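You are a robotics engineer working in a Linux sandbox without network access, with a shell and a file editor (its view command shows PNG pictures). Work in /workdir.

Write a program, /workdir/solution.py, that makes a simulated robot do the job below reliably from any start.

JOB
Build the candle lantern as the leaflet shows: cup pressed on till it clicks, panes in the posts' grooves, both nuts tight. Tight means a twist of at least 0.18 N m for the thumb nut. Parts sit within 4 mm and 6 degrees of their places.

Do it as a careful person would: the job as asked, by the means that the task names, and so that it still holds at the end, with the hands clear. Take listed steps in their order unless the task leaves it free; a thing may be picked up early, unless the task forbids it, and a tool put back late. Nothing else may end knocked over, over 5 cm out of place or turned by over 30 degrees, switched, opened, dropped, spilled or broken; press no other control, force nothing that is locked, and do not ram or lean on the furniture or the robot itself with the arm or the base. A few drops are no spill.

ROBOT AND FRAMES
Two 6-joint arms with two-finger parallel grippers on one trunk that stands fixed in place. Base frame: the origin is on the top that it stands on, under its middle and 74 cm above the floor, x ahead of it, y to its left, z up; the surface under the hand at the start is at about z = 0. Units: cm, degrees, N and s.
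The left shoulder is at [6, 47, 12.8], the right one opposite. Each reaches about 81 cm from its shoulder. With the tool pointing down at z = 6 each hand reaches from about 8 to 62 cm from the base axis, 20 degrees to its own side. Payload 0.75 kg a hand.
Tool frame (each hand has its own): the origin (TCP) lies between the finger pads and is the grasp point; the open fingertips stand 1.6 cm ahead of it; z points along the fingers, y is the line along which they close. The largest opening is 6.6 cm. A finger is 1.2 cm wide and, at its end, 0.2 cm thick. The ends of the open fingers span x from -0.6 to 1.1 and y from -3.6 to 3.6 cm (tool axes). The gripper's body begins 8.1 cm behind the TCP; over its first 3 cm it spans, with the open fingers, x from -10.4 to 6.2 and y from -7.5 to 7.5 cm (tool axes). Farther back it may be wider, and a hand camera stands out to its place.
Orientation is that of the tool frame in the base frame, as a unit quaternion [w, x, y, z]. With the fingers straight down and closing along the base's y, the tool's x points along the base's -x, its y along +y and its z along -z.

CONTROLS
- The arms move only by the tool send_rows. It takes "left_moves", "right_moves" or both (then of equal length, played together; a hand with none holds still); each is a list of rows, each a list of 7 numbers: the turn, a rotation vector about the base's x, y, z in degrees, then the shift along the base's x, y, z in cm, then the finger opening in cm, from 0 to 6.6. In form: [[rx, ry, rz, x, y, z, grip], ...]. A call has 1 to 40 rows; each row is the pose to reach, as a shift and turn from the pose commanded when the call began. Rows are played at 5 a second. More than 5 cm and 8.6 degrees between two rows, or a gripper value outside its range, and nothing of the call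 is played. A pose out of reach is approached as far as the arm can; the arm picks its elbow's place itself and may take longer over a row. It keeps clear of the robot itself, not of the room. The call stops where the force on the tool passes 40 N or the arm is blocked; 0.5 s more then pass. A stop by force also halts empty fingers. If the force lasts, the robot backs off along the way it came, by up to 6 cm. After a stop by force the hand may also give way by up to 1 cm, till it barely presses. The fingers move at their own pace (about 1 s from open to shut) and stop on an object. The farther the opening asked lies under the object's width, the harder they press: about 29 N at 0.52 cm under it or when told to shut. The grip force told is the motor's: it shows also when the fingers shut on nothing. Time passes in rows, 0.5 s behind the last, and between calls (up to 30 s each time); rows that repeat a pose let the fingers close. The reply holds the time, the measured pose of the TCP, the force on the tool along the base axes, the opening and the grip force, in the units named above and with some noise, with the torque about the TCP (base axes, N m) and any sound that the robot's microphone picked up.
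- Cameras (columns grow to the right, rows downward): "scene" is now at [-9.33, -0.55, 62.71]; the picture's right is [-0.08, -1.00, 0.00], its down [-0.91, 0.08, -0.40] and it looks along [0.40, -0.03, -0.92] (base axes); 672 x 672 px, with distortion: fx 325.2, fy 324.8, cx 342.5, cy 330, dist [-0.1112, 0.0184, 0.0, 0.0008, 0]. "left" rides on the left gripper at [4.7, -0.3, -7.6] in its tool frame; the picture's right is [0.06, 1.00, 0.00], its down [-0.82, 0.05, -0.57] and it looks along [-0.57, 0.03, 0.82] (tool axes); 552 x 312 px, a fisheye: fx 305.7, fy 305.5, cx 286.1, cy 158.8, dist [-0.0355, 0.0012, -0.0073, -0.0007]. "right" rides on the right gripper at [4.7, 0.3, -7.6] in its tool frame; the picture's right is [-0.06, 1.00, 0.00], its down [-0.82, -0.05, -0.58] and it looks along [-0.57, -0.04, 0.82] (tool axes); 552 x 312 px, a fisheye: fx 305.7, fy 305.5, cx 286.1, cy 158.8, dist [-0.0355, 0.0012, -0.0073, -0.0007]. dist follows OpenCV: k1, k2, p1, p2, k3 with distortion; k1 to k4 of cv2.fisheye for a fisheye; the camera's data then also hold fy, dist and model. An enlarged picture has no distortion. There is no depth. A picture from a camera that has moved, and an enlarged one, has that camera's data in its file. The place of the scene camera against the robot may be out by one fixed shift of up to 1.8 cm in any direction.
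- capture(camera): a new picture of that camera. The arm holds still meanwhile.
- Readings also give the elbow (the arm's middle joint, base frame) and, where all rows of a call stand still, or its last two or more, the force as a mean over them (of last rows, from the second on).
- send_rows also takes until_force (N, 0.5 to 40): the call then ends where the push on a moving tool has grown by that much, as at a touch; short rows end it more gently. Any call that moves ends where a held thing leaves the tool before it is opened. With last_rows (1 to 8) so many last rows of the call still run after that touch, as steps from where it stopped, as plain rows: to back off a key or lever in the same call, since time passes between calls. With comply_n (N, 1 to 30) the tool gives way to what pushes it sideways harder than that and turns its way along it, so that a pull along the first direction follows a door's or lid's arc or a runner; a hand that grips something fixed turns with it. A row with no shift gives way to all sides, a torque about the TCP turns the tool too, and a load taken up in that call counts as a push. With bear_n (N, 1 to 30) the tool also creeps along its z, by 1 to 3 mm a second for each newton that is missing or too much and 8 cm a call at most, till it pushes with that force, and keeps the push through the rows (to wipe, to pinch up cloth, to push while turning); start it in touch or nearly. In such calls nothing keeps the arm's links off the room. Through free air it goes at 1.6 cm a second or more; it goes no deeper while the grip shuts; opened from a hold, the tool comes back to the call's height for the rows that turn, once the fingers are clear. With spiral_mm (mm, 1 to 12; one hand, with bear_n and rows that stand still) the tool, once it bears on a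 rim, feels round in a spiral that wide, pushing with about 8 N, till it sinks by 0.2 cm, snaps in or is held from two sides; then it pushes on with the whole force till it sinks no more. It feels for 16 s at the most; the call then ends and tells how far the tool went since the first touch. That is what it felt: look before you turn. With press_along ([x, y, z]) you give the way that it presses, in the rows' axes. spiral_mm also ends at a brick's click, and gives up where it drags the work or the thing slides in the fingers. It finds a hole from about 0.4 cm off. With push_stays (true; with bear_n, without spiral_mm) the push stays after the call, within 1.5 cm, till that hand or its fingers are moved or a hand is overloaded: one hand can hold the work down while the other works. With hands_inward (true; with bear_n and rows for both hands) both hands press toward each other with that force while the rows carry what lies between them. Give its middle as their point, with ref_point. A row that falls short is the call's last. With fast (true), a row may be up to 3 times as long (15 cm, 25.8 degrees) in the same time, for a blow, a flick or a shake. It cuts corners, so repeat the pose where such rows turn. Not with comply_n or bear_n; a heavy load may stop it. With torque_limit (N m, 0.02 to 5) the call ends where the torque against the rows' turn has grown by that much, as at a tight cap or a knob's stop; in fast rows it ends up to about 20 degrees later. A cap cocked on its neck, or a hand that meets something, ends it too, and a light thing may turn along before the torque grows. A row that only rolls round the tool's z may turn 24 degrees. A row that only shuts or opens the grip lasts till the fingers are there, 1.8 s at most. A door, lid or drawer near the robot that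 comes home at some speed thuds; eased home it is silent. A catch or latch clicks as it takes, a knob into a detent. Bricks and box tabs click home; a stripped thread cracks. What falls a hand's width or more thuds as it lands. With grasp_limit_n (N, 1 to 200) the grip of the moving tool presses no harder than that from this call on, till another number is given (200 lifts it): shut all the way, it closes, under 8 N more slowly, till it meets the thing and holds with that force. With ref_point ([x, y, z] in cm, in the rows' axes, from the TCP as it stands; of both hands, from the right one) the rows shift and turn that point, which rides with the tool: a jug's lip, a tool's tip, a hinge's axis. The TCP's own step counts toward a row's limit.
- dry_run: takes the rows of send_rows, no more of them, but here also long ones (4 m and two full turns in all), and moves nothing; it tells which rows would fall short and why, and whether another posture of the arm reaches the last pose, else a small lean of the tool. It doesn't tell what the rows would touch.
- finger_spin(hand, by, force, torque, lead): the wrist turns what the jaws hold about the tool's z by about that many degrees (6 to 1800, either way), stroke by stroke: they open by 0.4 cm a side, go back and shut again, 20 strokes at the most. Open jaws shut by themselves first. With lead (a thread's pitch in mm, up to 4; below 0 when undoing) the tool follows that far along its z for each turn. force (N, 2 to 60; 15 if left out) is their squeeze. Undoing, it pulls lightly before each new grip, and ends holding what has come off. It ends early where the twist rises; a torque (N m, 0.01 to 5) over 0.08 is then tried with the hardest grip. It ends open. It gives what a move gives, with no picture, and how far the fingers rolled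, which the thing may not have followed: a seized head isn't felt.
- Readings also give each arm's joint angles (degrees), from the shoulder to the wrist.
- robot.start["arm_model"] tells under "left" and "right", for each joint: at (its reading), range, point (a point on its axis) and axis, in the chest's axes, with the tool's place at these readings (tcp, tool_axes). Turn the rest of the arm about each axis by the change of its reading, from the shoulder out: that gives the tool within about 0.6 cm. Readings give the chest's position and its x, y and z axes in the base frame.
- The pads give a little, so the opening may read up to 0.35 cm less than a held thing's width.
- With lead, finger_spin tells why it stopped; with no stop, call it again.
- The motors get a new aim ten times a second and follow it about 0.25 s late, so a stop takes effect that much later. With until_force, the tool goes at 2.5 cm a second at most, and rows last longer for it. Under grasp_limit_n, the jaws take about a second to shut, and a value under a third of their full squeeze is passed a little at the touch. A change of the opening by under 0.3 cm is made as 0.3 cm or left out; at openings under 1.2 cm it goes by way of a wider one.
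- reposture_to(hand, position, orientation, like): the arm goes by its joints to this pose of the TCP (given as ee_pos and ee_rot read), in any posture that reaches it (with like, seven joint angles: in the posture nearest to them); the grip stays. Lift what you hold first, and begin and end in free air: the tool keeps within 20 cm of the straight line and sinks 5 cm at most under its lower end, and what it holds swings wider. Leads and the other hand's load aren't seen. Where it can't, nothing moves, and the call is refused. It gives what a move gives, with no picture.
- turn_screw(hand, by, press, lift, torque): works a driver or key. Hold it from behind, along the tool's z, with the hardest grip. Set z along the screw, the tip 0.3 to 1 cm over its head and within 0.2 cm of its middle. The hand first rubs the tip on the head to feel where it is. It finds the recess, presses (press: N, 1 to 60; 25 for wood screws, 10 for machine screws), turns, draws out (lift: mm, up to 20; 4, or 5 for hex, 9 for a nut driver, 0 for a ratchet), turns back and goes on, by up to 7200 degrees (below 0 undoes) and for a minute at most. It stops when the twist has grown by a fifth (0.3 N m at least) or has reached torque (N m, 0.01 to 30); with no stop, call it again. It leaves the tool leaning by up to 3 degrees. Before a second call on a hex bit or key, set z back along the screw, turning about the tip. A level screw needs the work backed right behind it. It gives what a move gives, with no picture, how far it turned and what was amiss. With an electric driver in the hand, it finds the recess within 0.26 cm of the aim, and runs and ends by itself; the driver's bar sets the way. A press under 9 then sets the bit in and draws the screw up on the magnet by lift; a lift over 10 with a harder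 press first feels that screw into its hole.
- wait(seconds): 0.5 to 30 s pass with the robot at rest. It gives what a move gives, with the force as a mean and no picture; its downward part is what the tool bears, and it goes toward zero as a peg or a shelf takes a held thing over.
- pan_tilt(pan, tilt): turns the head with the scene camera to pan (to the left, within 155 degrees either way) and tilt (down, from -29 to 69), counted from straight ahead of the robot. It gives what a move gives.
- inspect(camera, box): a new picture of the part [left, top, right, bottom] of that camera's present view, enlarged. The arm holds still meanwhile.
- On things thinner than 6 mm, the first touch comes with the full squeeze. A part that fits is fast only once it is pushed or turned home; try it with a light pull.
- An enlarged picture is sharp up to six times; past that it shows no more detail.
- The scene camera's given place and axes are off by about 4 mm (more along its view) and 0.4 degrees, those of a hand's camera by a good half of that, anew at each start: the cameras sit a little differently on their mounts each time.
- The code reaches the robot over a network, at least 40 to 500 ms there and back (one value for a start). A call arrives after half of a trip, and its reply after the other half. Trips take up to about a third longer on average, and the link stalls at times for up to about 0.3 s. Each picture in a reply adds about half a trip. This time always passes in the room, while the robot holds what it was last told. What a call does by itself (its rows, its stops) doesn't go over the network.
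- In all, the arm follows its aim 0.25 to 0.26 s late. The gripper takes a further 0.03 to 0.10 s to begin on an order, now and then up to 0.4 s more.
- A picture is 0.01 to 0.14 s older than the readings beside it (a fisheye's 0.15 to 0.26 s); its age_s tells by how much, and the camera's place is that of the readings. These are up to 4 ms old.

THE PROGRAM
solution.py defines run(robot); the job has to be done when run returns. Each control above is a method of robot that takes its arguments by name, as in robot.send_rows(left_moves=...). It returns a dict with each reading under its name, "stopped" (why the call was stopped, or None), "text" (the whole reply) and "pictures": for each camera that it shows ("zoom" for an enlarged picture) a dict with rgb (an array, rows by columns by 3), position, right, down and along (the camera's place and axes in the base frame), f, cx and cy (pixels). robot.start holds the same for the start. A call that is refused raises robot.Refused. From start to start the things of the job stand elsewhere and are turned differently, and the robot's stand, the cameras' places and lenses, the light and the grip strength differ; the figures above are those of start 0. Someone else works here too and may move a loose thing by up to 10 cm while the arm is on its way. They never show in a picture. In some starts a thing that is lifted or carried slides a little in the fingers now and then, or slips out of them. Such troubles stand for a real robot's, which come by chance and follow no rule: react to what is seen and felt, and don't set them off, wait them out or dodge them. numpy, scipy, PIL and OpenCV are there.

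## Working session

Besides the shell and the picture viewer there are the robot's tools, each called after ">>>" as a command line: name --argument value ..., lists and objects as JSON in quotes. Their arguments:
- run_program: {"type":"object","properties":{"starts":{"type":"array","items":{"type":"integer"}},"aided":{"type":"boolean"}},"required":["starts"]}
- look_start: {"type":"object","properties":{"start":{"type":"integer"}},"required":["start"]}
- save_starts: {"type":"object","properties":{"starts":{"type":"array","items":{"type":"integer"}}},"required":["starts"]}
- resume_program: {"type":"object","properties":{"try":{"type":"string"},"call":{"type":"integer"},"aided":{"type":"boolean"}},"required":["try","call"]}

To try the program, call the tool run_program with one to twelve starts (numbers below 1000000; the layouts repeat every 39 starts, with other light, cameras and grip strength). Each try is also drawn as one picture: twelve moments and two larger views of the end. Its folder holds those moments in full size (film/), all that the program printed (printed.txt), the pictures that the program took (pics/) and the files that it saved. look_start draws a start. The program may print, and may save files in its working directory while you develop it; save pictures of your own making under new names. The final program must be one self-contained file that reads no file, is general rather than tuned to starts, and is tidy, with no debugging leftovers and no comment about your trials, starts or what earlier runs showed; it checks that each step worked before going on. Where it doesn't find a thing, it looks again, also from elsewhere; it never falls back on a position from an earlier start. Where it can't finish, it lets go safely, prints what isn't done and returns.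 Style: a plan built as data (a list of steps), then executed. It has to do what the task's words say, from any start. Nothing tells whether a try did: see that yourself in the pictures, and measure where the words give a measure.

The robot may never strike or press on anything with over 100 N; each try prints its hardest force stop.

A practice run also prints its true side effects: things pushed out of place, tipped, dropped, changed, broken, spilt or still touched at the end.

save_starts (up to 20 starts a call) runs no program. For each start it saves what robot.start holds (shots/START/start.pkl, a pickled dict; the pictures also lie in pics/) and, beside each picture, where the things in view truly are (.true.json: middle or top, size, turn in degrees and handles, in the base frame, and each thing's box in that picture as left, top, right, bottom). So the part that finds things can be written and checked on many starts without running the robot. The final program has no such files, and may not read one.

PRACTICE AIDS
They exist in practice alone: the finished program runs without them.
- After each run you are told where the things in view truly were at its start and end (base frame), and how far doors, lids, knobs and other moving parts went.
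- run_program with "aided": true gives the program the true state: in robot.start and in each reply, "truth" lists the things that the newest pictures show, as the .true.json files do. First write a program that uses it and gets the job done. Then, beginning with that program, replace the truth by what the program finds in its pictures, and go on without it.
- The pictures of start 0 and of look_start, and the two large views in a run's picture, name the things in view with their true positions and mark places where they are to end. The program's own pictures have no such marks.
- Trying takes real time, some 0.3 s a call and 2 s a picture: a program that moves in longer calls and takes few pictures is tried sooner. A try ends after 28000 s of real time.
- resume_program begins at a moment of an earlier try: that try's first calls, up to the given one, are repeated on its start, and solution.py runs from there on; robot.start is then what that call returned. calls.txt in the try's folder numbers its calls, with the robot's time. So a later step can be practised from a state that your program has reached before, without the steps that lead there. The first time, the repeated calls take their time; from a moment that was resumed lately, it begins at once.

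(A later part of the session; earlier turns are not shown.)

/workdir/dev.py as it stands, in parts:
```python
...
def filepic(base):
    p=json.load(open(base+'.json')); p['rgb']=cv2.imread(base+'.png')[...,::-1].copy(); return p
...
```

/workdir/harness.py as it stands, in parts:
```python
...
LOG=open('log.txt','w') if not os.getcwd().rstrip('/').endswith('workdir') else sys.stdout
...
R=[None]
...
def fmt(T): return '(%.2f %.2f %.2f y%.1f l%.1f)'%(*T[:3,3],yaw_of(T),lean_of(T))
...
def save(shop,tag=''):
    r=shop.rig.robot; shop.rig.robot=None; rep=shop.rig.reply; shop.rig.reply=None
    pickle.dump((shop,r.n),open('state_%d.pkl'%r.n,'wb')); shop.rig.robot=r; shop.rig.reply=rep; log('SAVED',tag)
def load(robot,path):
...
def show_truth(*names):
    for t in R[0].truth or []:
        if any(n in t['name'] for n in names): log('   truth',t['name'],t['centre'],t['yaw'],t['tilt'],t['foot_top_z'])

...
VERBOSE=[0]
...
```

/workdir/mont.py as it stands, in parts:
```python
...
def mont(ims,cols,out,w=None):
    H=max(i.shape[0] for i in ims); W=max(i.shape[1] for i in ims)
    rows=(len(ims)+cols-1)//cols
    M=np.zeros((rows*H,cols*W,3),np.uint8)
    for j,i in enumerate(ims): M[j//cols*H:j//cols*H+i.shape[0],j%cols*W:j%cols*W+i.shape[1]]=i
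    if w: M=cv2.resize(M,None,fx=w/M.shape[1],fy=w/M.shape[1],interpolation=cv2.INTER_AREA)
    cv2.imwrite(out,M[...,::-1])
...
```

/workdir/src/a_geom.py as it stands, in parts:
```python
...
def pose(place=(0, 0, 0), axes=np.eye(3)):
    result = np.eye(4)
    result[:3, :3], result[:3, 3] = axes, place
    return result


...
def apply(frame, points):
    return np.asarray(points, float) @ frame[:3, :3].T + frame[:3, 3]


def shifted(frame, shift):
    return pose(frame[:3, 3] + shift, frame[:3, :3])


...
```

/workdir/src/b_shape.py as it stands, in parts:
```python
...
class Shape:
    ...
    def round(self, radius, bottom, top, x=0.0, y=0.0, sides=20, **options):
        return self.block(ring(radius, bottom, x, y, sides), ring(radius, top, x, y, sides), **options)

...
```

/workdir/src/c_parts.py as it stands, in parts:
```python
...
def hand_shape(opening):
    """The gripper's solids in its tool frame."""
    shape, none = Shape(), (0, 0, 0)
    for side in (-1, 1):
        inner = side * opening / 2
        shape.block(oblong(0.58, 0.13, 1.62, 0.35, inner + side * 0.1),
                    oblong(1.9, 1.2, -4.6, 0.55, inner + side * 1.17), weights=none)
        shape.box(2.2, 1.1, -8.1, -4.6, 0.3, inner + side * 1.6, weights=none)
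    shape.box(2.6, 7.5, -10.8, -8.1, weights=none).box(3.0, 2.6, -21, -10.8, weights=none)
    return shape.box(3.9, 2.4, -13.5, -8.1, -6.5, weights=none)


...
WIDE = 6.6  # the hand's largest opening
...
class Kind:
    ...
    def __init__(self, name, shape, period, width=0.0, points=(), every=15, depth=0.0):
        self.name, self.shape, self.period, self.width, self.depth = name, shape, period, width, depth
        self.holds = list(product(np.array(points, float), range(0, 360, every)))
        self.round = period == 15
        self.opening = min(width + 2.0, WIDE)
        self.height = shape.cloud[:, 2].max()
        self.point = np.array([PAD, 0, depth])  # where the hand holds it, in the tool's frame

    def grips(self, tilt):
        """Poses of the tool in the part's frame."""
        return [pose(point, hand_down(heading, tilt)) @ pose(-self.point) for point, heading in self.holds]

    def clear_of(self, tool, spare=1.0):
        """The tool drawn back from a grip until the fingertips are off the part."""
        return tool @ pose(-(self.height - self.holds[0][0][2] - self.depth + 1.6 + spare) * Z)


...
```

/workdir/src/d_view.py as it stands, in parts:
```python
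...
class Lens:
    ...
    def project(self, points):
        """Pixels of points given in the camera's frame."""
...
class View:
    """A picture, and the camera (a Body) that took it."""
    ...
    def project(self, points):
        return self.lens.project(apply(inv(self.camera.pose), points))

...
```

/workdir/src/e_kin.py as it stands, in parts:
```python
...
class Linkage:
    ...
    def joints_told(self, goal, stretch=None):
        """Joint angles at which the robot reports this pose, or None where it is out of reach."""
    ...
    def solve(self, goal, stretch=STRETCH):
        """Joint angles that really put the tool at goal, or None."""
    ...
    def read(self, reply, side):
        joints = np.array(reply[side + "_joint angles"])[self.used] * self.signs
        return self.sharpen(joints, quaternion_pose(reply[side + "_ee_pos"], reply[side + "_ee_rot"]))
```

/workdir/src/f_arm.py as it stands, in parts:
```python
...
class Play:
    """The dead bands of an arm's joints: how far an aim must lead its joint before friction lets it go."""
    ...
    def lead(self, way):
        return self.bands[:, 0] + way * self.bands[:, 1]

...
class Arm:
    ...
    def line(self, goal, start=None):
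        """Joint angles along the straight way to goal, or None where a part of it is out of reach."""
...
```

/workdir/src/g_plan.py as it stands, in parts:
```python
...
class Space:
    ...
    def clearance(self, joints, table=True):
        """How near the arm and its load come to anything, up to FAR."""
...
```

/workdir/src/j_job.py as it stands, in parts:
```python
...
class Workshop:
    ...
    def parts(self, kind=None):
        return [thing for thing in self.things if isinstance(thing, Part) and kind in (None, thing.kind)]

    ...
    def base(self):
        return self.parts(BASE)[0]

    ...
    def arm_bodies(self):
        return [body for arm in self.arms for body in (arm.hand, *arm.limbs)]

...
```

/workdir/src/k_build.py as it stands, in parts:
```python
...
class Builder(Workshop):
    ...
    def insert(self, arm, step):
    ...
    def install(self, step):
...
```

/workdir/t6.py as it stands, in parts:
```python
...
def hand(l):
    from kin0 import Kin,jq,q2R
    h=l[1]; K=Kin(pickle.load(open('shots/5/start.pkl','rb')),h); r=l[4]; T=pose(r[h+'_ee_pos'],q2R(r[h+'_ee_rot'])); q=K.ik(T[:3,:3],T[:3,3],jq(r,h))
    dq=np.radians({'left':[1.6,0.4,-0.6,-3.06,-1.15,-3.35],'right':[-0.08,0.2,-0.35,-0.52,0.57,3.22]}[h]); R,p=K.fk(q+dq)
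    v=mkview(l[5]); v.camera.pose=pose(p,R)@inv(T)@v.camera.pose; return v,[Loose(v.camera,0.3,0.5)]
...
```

```bash
cd /workdir; cut -c1-200 $(ls -d runs/* | tail -1)/log.txt | head -120; tail -5 $(ls -d runs/* | tail -1)/printed.txt
```

```text
[283 0s] WAY post 3 left 1.0226565406642918
[285 412s] look l OK post 0.78/90 post rack 0.74/15 | hand [-0.    0.    0.01  0.01 -0.    0.01] | post [ 0.   -0.   -0.   -0.2   0.09 -0.14] | post rack [ 0.05 -0.04 -0.    0.    0.   -0.04] 0.2s
[288 415s] look l OK post 0.74/103 post rack 0.76/15 | hand [-0.    0.   -0.01  0.    0.   -0.01] | post [ 0.01 -0.    0.01 -0.04  0.07  0.26] | post rack [ 0.   -0.    0.   -0.    0.    0.01] 0.2s
[300 435s] look l OK post 0.72/259 base 0.87/400 candle 0.76/51 post 0.76/338 post 0.73/213 cup 0.64/161 | hand [ 0.02  0.04 -0.   -0.    0.04  0.04] | post [ 0.02  0.01 -0.05  0.21  0.22 -0.06] | bas
[303 438s] look l OK post 0.72/265 base 0.83/401 candle 0.77/48 post 0.79/349 post 0.74/213 cup 0.66/153 | hand [ 0.    0.   -0.02 -0.03  0.01  0.03] | post [-0.    0.   -0.01  0.02  0.06 -0.01] | bas
[306 443s] entry 1.5 -0.0026855878436471414 [-0.04  0.01  1.05 -0.18  0.31  0.07]
[311 450s] seated -0.03237206596313269 [ 0.01 -0.08 -0.03 -0.34  0.29 -0.05]
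[315 454s] look l OK post 0.74/278 base 0.82/428 candle 0.76/55 post 0.76/389 post 0.72/213 cup 0.65/177 | hand [-0.02 -0.01 -0.01  0.01 -0.01 -0.01] | post [ 0.    0.06  0.01  0.32 -0.2   0.18] | bas
[315 454s] DONE post 3 [ 0.01 -0.02 -0.02 -0.02  0.09  0.13]
[315 454s]    truth lantern base [21.1, 4.2, 9.5] -150.0 0 [0.0, 19.0]
[315 454s] SAVED 
[315 454s] WAY post 4 left 0.9230682959138795
[317 458s] look l OK post 0.72/91 post rack 0.79/45 | hand [-0.   -0.    0.03 -0.02 -0.01  0.  ] | post [-0.   -0.02 -0.   -0.03  0.12 -0.14] | post rack [ 0.02  0.05 -0.    0.    0.    0.  ] 0.2s
[319 460s] look l OK post 0.74/102 post rack 0.86/35 | hand [ 0.01  0.    0.01 -0.   -0.02  0.02] | post [ 0.01 -0.01  0.   -0.09  0.07  0.02] | post rack [-0.01 -0.   -0.    0.    0.   -0.02] 0.2s
[328 475s] look l OK post 0.70/195 base 0.78/290 candle 0.00/0 post 0.53/13 post 0.73/293 post 0.74/233 cup 0.60/28 | hand [-0.02  0.01 -0.05  0.02  0.    0.04] | post [ 0.02  0.02 -0.02 -0.21  0.37  
[332 479s] look l OK post 0.67/201 base 0.75/276 candle 0.00/0 post 0.34/4 post 0.73/289 post 0.71/268 cup 0.62/30 | hand [ 0.01  0.01 -0.01 -0.01 -0.02  0.01] | post [-0.01  0.01  0.01 -0.07 -0.04 -0
[336 486s] entry 1.5 -0.04924013279119066 [ 0.01 -0.01  1.   -0.6   0.06 -0.05]
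[341 492s] seated -0.02974748322584586 [-0.   -0.07 -0.03 -0.51  0.04 -0.03]
[345 496s] look l OK post 0.63/190 base 0.80/311 candle 0.71/12 post 0.62/16 post 0.74/337 post 0.73/255 cup 0.59/82 | hand [-0.01 -0.    0.    0.04  0.02 -0.04] | post [ 0.02  0.05  0.    0.48 -0.01 
[345 496s] DONE post 4 [ 0.01 -0.02 -0.03 -0.03  0.03 -0.2 ]
[345 496s]    truth lantern base [21.1, 4.2, 9.5] -150.0 0 [0.0, 19.0]
[345 496s] SAVED 
[348 506s] look l OK base 0.80/59 | hand [-0.   -0.    0.02 -0.01 -0.   -0.  ] | base [ 0.06  0.01 -0.   -0.    0.    0.08] 0.1s
[350 512s] look r OK base 0.80/65 | hand [-0.   -0.01 -0.02  0.    0.02  0.  ] | base [ 0.01  0.04  0.   -0.   -0.   -0.24] 0.2s
[351 512s] look l OK base 0.81/61 | hand [-0.    0.01  0.    0.   -0.   -0.01] | base [ 0.03 -0.07 -0.    0.    0.    0.07] 0.2s
[354 516s] look r OK base 0.83/65 | hand [ 0.   -0.01 -0.01  0.02 -0.   -0.01] | base [-0.03  0.05  0.   -0.    0.    0.05] 0.2s
[367 544s] look - OK base 0.87/284 candle 0.74/46 post 0.77/257 post 0.81/213 post 0.63/174 post 0.79/210 cup 0.64/86 | hand  | base [-0.01  0.02 -0.   -0.   -0.    0.92] 0.7s
[367 544s]    truth lantern base [18.9, -6.0, 9.5] -149.0 0 [0.0, 19.0]
[367 544s]    truth corner post [25.5, -7.6, 8.7] 121.0 0 [0.7, 16.7]
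[367 544s]    truth corner post [17.2, -12.5, 8.7] 31.0 0 [0.7, 16.7]
[367 544s]    truth corner post [12.3, -4.3, 8.7] -60.0 0 [0.7, 16.7]
[367 544s]    truth corner post [20.6, 0.6, 8.7] -149.0 0 [0.7, 16.7]
[367 544s] (18.49 -6.28 -0.00 y-149.1 l0.0)
[367 544s] SAVED carried
[367 544s] WAY pane 1 right 1.6076432031207222
[369 548s] look r OK pane 0.91/66 pane rack 0.31/73 | hand [-0.   -0.   -0.    0.03  0.02  0.  ] | pane [-0.    0.01  0.01 -0.66 -0.17  0.04] | pane rack [ 0.03  0.01 -0.   -0.   -0.   -0.01] 0.2s
[371 551s]    nudge [0.27 0.08 0.06] gone [ 0.25 -0.03  0.03] miss [0.02 0.1  0.03] [-0.03 -0.09 -0.12] F [-8.2 -2.9 -2.7]
[372 551s] look r OK pane 0.90/75 pane rack 0.30/66 | hand [ 0.02 -0.   -0.01 -0.01 -0.01  0.  ] | pane [-0.    0.    0.01 -0.06 -0.03  0.  ] | pane rack [-0.02  0.    0.    0.   -0.    0.  ] 0.2s
[374 555s]    nudge [-0.02  0.04 -0.4 ] gone [-0.1  -0.09 -0.35] miss [ 0.08  0.14 -0.44] [ 0.25 -0.33  0.26] F [1.5 0.2 3.9]
[375 556s]    nudge [ 0.07  0.11 -0.4 ] gone [ 0.01  0.08 -0.45] miss [0.07 0.06 0.01] [ 0.25 -0.23  0.13] F [1.2 0.5 3.7]
[380 564s] look r OK pane 0.81/181 base 0.85/308 candle 0.73/65 post 0.66/247 post 0.80/166 post 0.64/132 post 0.80/278 cup 0.66/104 | hand [ 0.02 -0.01  0.02 -0.02  0.04  0.1 ] | pane [-0.01 -0.02  0
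[382 568s]    nudge [-0.03  0.03 -0.15] gone [ 0.04 -0.03 -0.22] miss [-0.08  0.06  0.08] [ 0.41  0.22 -0.14] F [2.8 9.9 4.9]
[384 568s] look r OK pane 0.79/178 base 0.83/314 candle 0.76/67 post 0.69/246 post 0.79/170 post 0.65/131 post 0.82/285 cup 0.64/106 | hand [ 0.    0.01  0.01 -0.01 -0.    0.02] | pane [-0.01 -0.01  0
[385 571s]    nudge [-0.05  0.04 -0.3 ] gone [ 0.13 -0.05 -0.29] miss [-0.2   0.1  -0.61] [ 0.57  0.38 -0.26] F [ 4.3 10.4  4.5]
[386 572s]    nudge [-0.16  0.08 -0.3 ] gone [-0.04  0.03 -0.39] miss [-0.15  0.08 -0.22] [ 0.39  0.31 -0.02] F [ 4.9 12.7  5.5]
[387 574s]    nudge [-0.12  0.06 -0.22] gone [ 0.03  0.   -0.26] miss [-0.18  0.07  0.04] [ 0.48  0.45 -0.04] F [ 4.9 11.5  4.9]
[387 574s] entry 14.5 -0.03706721440601868 [ 0.18 -0.07 14.01 -0.48 -0.45  0.04]
[388 575s]    nudge [-0.14  0.06 -0.4 ] gone [-0.1   0.01 -0.53] miss [-0.07  0.06  0.02] [0.04 0.32 0.07] F [ 4.8 11.6  4.2]
[390 575s] look r OK pane 0.77/175 base 0.85/316 candle 0.73/68 post 0.68/254 post 0.78/176 post 0.68/133 post 0.80/304 cup 0.64/108 | hand [ 0.    0.01 -0.01  0.02  0.01 -0.01] | pane [ 0.   -0.    0
[391 578s]    nudge [-0.05  0.03 -0.3 ] gone [ 0.    0.02 -0.29] miss [-0.06  0.01 -0.64] [-0.05  0.43  0.14] F [ 4.7 12.1  4.5]
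[392 579s]    nudge [-0.05  0.01 -0.3 ] gone [-0.05  0.02 -0.27] miss [-0.02 -0.01 -0.37] [-0.16  0.51  0.15] F [ 5.7 12.   4.1]
[393 580s]    nudge [-0.01 -0.01 -0.3 ] gone [ 0.11  0.03 -0.37] miss [-0.12 -0.04 -0.  ] [0.07 0.46 0.04] F [0.9 1.4 3.1]
[393 580s] entry 13.0 0.0005798680133271006 [ 0.12  0.04 12.55 -0.07 -0.46 -0.04]
[394 582s]    nudge [-0.1  -0.03 -0.8 ] gone [-0.08 -0.12 -0.79] miss [ -0.05   0.08 -11.26] [0.4  0.22 0.03] F [ 3.8 10.7  3.5]
[395 583s]    nudge [-0.04  0.06 -0.8 ] gone [ 0.02  0.02 -0.75] miss [ -0.06   0.06 -10.51] [0.41 0.22 0.01] F [4.  8.  4.3]
[396 585s]    nudge [-0.05  0.05 -0.8 ] gone [-0.12 -0.   -0.8 ] miss [ 0.06  0.06 -9.71] [ 0.59  0.26 -0.02] F [4.5 9.1 4. ]
[397 586s]    nudge [ 0.05  0.05 -0.8 ] gone [-0.04  0.02 -0.77] miss [ 0.1   0.04 -8.95] [-0.05  0.08  0.06] F [ 3.4 12.   2.1]
[398 587s]    nudge [ 0.08  0.03 -0.8 ] gone [ 0.12 -0.04 -0.77] miss [-0.03  0.08 -8.18] [-0.04  0.07  0.04] F [-0.8  0.2  3.4]
[399 589s]    nudge [-0.02  0.06 -0.8 ] gone [-0.03  0.1  -0.85] miss [ 0.01 -0.02 -7.33] [-0.05  0.09  0.41] F [-0.6 -0.4  1.7]
[400 590s]    nudge [ 0.   -0.02 -0.8 ] gone [ 0.07 -0.01 -0.75] miss [-0.07 -0.01 -6.58] [-0.09  0.27  0.36] F [1.4 0.1 3.9]
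[401 592s]    nudge [-0.05 -0.01 -0.8 ] gone [-0.11 -0.01 -0.93] miss [ 0.05 -0.   -5.65] [-0.03  0.43 -0.1 ] F [0.7 1.6 3.6]
[402 593s]    nudge [ 0.04 -0.   -0.8 ] gone [ 0.09  0.02 -0.84] miss [-0.04 -0.02 -4.81] [-0.06  0.53 -0.03] F [-0.8  0.6  3.1]
[403 594s]    nudge [-0.04 -0.02 -0.8 ] gone [ 0.04 -0.13 -0.8 ] miss [-0.09  0.1  -4.01] [-0.12  0.3  -0.14] F [-0.4 -1.6  0.8]
[404 596s]    nudge [-0.07  0.08 -0.8 ] gone [-0.03  0.04 -0.7 ] miss [-0.06  0.06 -3.31] [ 0.06  0.12 -0.15] F [0.7 1.1 2. ]
[405 597s]    nudge [-0.05  0.05 -0.8 ] gone [ 0.    0.03 -0.79] miss [-0.06  0.03 -2.52] [0.18 0.05 0.3 ] F [0.  0.6 3.9]
[406 598s]    nudge [-0.05  0.03 -0.8 ] gone [-0.11 -0.03 -0.85] miss [ 0.05  0.06 -1.67] [ 0.1  -0.02 -0.09] F [-1.1  1.8  2.8]
[407 600s]    nudge [ 0.04  0.05 -0.8 ] gone [ 0.05  0.1  -0.85] miss [ 0.01 -0.04 -0.82] [ 0.12 -0.11 -0.09] F [-0.1  0.7  2.6]
[408 601s]    nudge [ 0.01 -0.03 -0.8 ] gone [-0.02 -0.04 -0.87] miss [ 0.03 -0.    0.05] [ 0.13 -0.12 -0.1 ] F [1.  1.1 3.1]
[409 602s]    nudge [ 0.02 -0.   -0.2 ] gone [-0.    0.01 -0.35] miss [ 0.03 -0.01 -0.7 ] [ 0.13 -0.12 -0.11] F [-2.3 -4.  -0.5]
[410 604s]    nudge [ 0.02 -0.01 -0.2 ] gone [-0.06  0.11 -0.02] miss [ 0.09 -0.12 -0.68] [-0.13 -0.08 -0.12] F [0.3 1.1 5.6]
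[411 605s]    nudge [ 0.  -0.  -0.2] gone [ 0. -0.  0.] miss [ 0.09 -0.12 -0.68] [-0.13 -0.07 -0.11] F [-2.7 -4.4  4.5]
[412 607s]    nudge [ 0.  -0.  -0.2] gone [ 0.01  0.01 -0.  ] miss [ 0.08 -0.13 -0.68] [-0.14 -0.07 -0.12] F [-3.2 -4.1  5.2]
[412 607s] seated 0.07937764366839561 [-0.08  0.13  0.08  0.14  0.07  0.12]
[416 611s] look r OK pane 0.77/139 base 0.87/325 candle 0.79/84 post 0.65/291 post 0.79/214 post 0.67/204 post 0.82/303 cup 0.63/138 | hand [ 0.    0.02 -0.02  0.05 -0.02 -0.03] | pane [ 0.11 -0.06 -0
[416 611s] DONE pane 1 [ 0.04  0.07  0.06 -0.05 -0.14 -0.05]
[416 611s]    truth lantern base [18.9, -6.0, 9.5] -149.0 0 [0.0, 19.0]
[416 611s]    truth glass pane [40.5, -24.4, 7.0] 0.0 1 [0.5, 13.4]
[416 611s]    truth glass pane [21.3, -10.0, 8.7] 30.0 0 [2.2, 15.1]
[416 611s]    truth glass pane [40.5, -34.6, 7.0] 0.0 1 [0.5, 13.4]
[416 611s]    truth glass pane [40.5, -39.4, 7.0] 0.0 1 [0.5, 13.4]
[416 611s] SAVED 
```

```bash
cd /workdir && cat >> harness.py <<'EOF'
REC=open('play.txt','w') if LOG is not sys.stdout else None
_rows=Arm.rows
def rows(self,path):
    self.play.rec=(self.side,self.joints,path[-1]); return _rows(self,path)
Arm.rows=rows
_learn=Play.learn
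def learn(self,way,short,travel):
    side,q0,goal=self.rec
    print(R[0].n,int(side=='right'),*np.r_[q0,goal,way,self.lead(way),short,self.bands[:,1]].round(3),file=REC,flush=True)
    _learn(self,way,short,travel)
Play.learn=learn
EOF
cat > solution.py <<'EOF'
import sys; sys.path.insert(0,'/workdir')
from harness import *
def run(robot):
    shop=load(robot,'025_start5/state_416.pkl'); rig=shop.rig; S=shop.sight; VERBOSE[0]=0
    for step in shop.plan[7:13]:
        VERBOSE[0]=step.kind is not GLASS
        shop.install(step); show_truth('base',step.kind.name); save(shop)
EOF
```

```text
(no output)
```

>>> resume_program --try "025_start5" --call 416 --aided true

```text
start 5: the program crashed; ended at 611 s after 0 calls; force stops 0; side effects: none; picture: runs/026_start5/film.png
truly, at the start (base frame, cm): lantern base middle [31.1, -0.7, 9.5], turned -163.0 degrees; beeswax candle middle [14.0, -1.1, 3.5], turned 154.0 degrees; corner post middle [42.5, 30.4, 8.5], turned -90.0 degrees; glass pane middle [40.5, -24.4, 7.0], turned 0.0 degrees; corner post middle [42.5, 24.8, 8.5], turned 0.0 degrees; glass pane middle [40.5, -29.4, 7.0], turned 0.0 degrees; corner post middle [42.5, 19.2, 8.5], turned -90.0 degrees; glass pane middle [40.5, -34.6, 7.0], turned 0.0 degrees; corner post middle [42.5, 13.6, 8.5], turned 180.0 degrees; glass pane middle [40.5, -39.4, 7.0], turned 0.0 degrees; top frame middle [13.7, 26.9, 0.8], turned -157.0 degrees; copper hood middle [24.9, -26.6, 2.8], turned 123.0 degrees; strap handle middle [29.8, -45.3, 3.8], turned -92.0 degrees; candle cup middle [12.7, -19.2, 1.7], turned 74.0 degrees; thumb nut middle [24.4, -13.4, 0.8], turned 17.0 degrees; thumb nut middle [43.1, -49.9, 0.8], turned 27.0 degrees
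truly, at the end (base frame, cm): lantern base middle [18.9, -6.0, 9.5], turned -149.0 degrees; beeswax candle middle [18.9, -6.0, 7.1], turned -164.0 degrees; corner post middle [25.5, -7.6, 8.7], turned 121.0 degrees; glass pane middle [40.5, -24.4, 7.0], turned 0.0 degrees; corner post middle [17.2, -12.5, 8.7], turned 31.0 degrees; glass pane middle [21.3, -10.0, 8.7], turned 30.0 degrees; corner post middle [12.3, -4.3, 8.7], turned -59.0 degrees; glass pane middle [40.5, -34.6, 7.0], turned 0.0 degrees; corner post middle [20.6, 0.6, 8.7], turned -149.0 degrees; glass pane middle [40.5, -39.4, 7.0], turned 0.0 degrees; top frame middle [13.7, 26.9, 0.8], turned -157.0 degrees; copper hood middle [24.9, -26.6, 2.8], turned 123.0 degrees; strap handle middle [29.8, -45.3, 3.8], turned -92.0 degrees; candle cup middle [18.9, -6.0, 3.9], turned 75.0 degrees; thumb nut middle [18.2, -32.7, 0.8], turned 0.0 degrees; thumb nut middle [43.1, -49.9, 0.8], turned 27.0 degrees
Traceback (most recent call last):
  File "solution.py", line 7, in run
    shop.install(step); show_truth('base',step.kind.name); save(shop)
    ~~~~~~~~~~~~^^^^^^
  File "/workdir/src/k_build.py", line 93, in install
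    cost, arm, grip, goal, part = min(ways, key=lambda way: way[0])
                                  ~~~^^^^^^^^^^^^^^^^^^^^^^^^^^^^^^
ValueError: min() iterable argument is empty
```

```bash
cd /workdir; cut -c1-170 $(ls -d runs/* | tail -1)/log.txt | grep -v "truth glass" | head -150; tail -5 $(ls -d runs/* | tail -1)/printed.txt
```

```text
    ~~~~~~~~~~~~^^^^^^
  File "/workdir/src/k_build.py", line 93, in install
    cost, arm, grip, goal, part = min(ways, key=lambda way: way[0])
                                  ~~~^^^^^^^^^^^^^^^^^^^^^^^^^^^^^^
ValueError: min() iterable argument is empty
```

```bash
cd /workdir && cat > t14.py <<'EOF'
from harness import *
class Rb: start={}
shop=load(Rb,'025_start5/state_416.pkl'); arm=shop.right; K=arm.linkage
print(K.errors)
for step in shop.plan[6:10]:
    part=shop.parts(GLASS)[0]; 
    for op in (2.3,1.25):
      space=shop.space(arm,[part,*shop.arm_bodies(),shop.plan[6].part],opening=op)
      for grip in GLASS.grips(0):
        tool=shop.base.pose@step.seat@grip
        js=[K.solve(f) for f in (tool,GLASS.clear_of(tool,1.5),shifted(tool,15.7*Z))]
        print(step.name,op,fmt(tool),[None if j is None else round(space.clearance(j,False),2) for j in js], K.joints_told(shifted(tool,15.7*Z)))
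EOF
python t14.py
```

```text
[ 0.31 -0.08  0.03 -0.65  0.47  3.04  0.21 -0.   -0.04 -0.02 -0.03 -0.32  0.03  0.05  0.35  0.08 -0.04 -0.02 -0.01  0.02 -0.01  0.04  0.02  0.02 -0.01  0.04 -0.    0.03]
pane 1 2.3 (20.76 -10.53 12.60 y31.0 l180.0) [np.float64(1.14), 2.5, 2.5] [  67.96    7.96   69.38    0.    102.66 -143.02]
pane 1 2.3 (21.18 -10.27 12.60 y-149.0 l180.0) [np.float64(1.08), 2.5, 2.5] [ 67.53   8.83  68.21   0.   102.97  36.55]
pane 1 1.25 (20.76 -10.53 12.60 y31.0 l180.0) [np.float64(1.12), 2.5, 2.5] [  67.96    7.96   69.38    0.    102.66 -143.02]
pane 1 1.25 (21.18 -10.27 12.60 y-149.0 l180.0) [np.float64(1.06), 2.5, 2.5] [ 67.53   8.83  68.21   0.   102.97  36.55]
pane 2 2.3 (22.74 -4.03 12.60 y121.0 l180.0) [np.float64(-0.44), np.float64(1.15), 2.5] [ 68.7   25.09  43.78   0.   111.13 127.72]
pane 2 2.3 (22.49 -3.60 12.60 y-59.0 l180.0) [np.float64(-0.44), np.float64(1.15), 2.5] [ 69.19  26.11  42.09   0.   111.8  -51.79]
pane 2 1.25 (22.74 -4.03 12.60 y121.0 l180.0) [np.float64(0.11), np.float64(1.64), 2.5] [ 68.7   25.09  43.78   0.   111.13 127.72]
pane 2 1.25 (22.49 -3.60 12.60 y-59.0 l180.0) [np.float64(0.11), np.float64(1.64), 2.5] [ 69.19  26.11  42.09   0.   111.8  -51.79]
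pane 3 2.3 (16.24 -2.04 12.60 y-149.0 l180.0) [np.float64(1.11), 2.5, 2.5] [ 77.16  25.06  43.82   0.   111.12  46.18]
pane 3 2.3 (15.81 -2.30 12.60 y31.0 l180.0) [np.float64(1.12), 2.5, 2.5] [  77.61   23.97   45.61    0.    110.42 -133.37]
pane 3 1.25 (16.24 -2.04 12.60 y-149.0 l180.0) [np.float64(1.09), 2.5, 2.5] [ 77.16  25.06  43.82   0.   111.12  46.18]
pane 3 1.25 (15.81 -2.30 12.60 y31.0 l180.0) [np.float64(1.11), 2.5, 2.5] [  77.61   23.97   45.61    0.    110.42 -133.37]
pane 4 2.3 (14.26 -8.54 12.60 y-59.0 l180.0) [np.float64(-0.44), np.float64(1.15), 2.5] [ 77.88   7.94  69.41   0.   102.65 -43.1 ]
pane 4 2.3 (14.51 -8.97 12.60 y121.0 l180.0) [np.float64(-0.44), np.float64(1.15), 2.5] [ 77.38   7.16  70.45   0.   102.39 136.4 ]
pane 4 1.25 (14.26 -8.54 12.60 y-59.0 l180.0) [np.float64(0.11), np.float64(1.64), 2.5] [ 77.88   7.94  69.41   0.   102.65 -43.1 ]
pane 4 1.25 (14.51 -8.97 12.60 y121.0 l180.0) [np.float64(0.11), np.float64(1.64), 2.5] [ 77.38   7.16  70.45   0.   102.39 136.4 ]
```

```bash
cd /workdir && ls runs/025_start5/pics | tail -8; cat > t15.py <<'EOF'
from harness import *
class Rb: start={}
shop=load(Rb,'025_start5/state_416.pkl'); arm=shop.right
f=sorted(glob.glob('runs/025_start5/pics/*zoom.png'))[-1][:-4]
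v=View(filepic(f),shop.sight.head); im=np.ascontiguousarray((255*(v.rgb/255)**0.55).astype(np.uint8)); raw=im.copy()
for c in arm.hand.shape.corners[:4]:
    p=v.project(apply(arm.hand.pose,c)).astype(np.int32); n=len(p)//2
    cv2.polylines(im,[p[:n],p[n:]],True,(0,255,0),1)
    for a,b in zip(p[:n],p[n:]): cv2.line(im,tuple(map(int,a)),tuple(map(int,b)),(0,255,0),1)
mont([raw,im],2,'pics/m.png')
EOF
python t15.py
```

```text
441_right.json
441_right.png
442_zoom.json
442_zoom.png
468_right.json
468_right.png
469_zoom.json
469_zoom.png
```

View /workdir/pics/m.png

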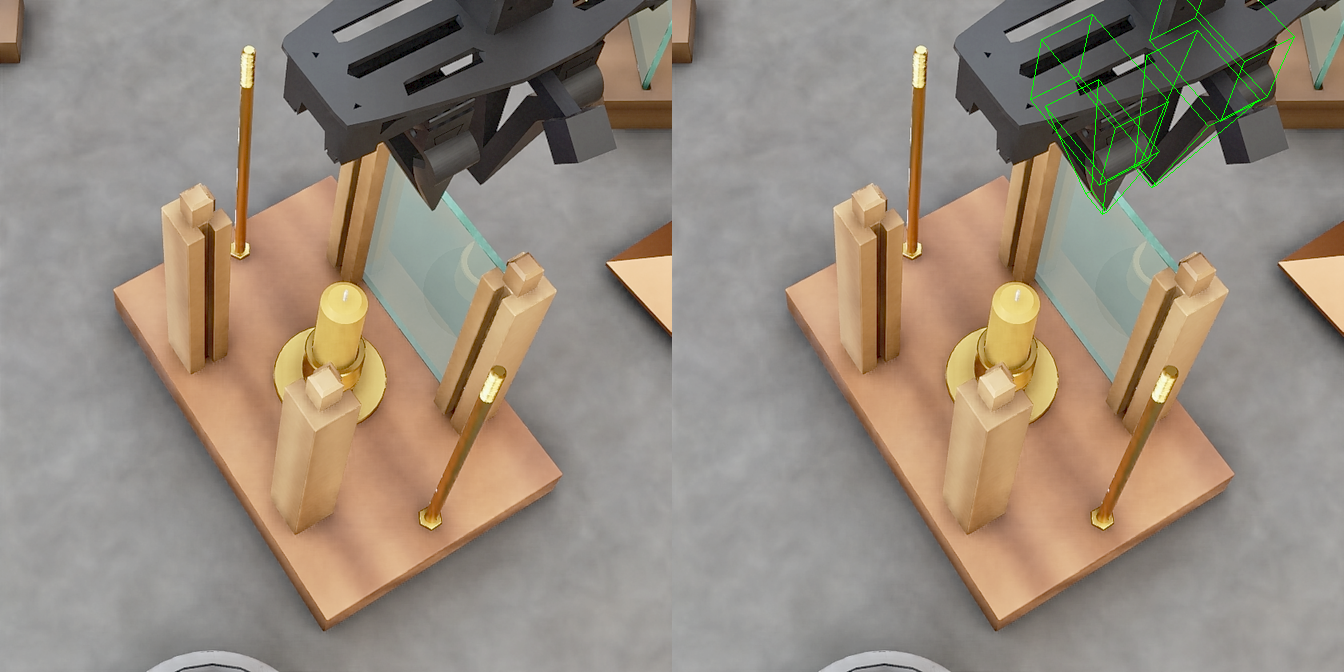

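```bash
cd /workdir && python - <<'EOF'
s=open('src/c_parts.py').read()
s=s.replace("self.opening = min(width + 2.0, WIDE)","self.opening = min(width + (2.0 if width > 1 else 0.95), WIDE)")
s=s.replace("shape.box(2.2, 1.1, -8.1, -4.6, 0.3, inner + side * 1.6, weights=none)","shape.box(2.2, 1.0, -8.1, -4.6, 0.3, inner + side * 1.45, weights=none)")
open('src/c_parts.py','w').write(s)
EOF
```

```text
(no output)
```

>>> resume_program --try "025_start5" --call 416 --aided true

```text
start 5: the program ran to its end; ended at 974 s after 252 calls; force stops 0; side effects: none; picture: runs/027_start5/film.png
truly, at the start (base frame, cm): lantern base middle [31.1, -0.7, 9.5], turned -163.0 degrees; beeswax candle middle [14.0, -1.1, 3.5], turned 154.0 degrees; corner post middle [42.5, 30.4, 8.5], turned -90.0 degrees; glass pane middle [40.5, -24.4, 7.0], turned 0.0 degrees; corner post middle [42.5, 24.8, 8.5], turned 0.0 degrees; glass pane middle [40.5, -29.4, 7.0], turned 0.0 degrees; corner post middle [42.5, 19.2, 8.5], turned -90.0 degrees; glass pane middle [40.5, -34.6, 7.0], turned 0.0 degrees; corner post middle [42.5, 13.6, 8.5], turned 180.0 degrees; glass pane middle [40.5, -39.4, 7.0], turned 0.0 degrees; top frame middle [13.7, 26.9, 0.8], turned -157.0 degrees; copper hood middle [24.9, -26.6, 2.8], turned 123.0 degrees; strap handle middle [29.8, -45.3, 3.8], turned -92.0 degrees; candle cup middle [12.7, -19.2, 1.7], turned 74.0 degrees; thumb nut middle [24.4, -13.4, 0.8], turned 17.0 degrees; thumb nut middle [43.1, -49.9, 0.8], turned 27.0 degrees
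truly, at the end (base frame, cm): lantern base middle [18.9, -6.0, 9.5], turned -149.0 degrees; beeswax candle middle [18.9, -6.0, 7.1], turned -164.0 degrees; corner post middle [25.5, -7.7, 8.7], turned 121.0 degrees; corner post middle [17.2, -12.6, 8.7], turned 31.0 degrees; glass pane middle [21.3, -10.1, 8.7], turned 31.0 degrees; corner post middle [12.3, -4.3, 8.7], turned -59.0 degrees; glass pane middle [14.7, -8.4, 8.7], turned 121.0 degrees; corner post middle [20.5, 0.6, 8.7], turned -151.0 degrees; glass pane middle [16.4, -1.8, 8.7], turned 31.0 degrees; top frame middle [18.9, -6.1, 16.0], turned 31.0 degrees; copper hood middle [18.9, -6.1, 18.8], turned 121.0 degrees; strap handle middle [18.8, -6.1, 20.6], turned -149.0 degrees; candle cup middle [18.9, -6.0, 3.9], turned 75.0 degrees; thumb nut middle [18.2, -32.7, 0.8], turned 0.0 degrees; thumb nut middle [43.1, -49.9, 0.8], turned 27.0 degrees
```

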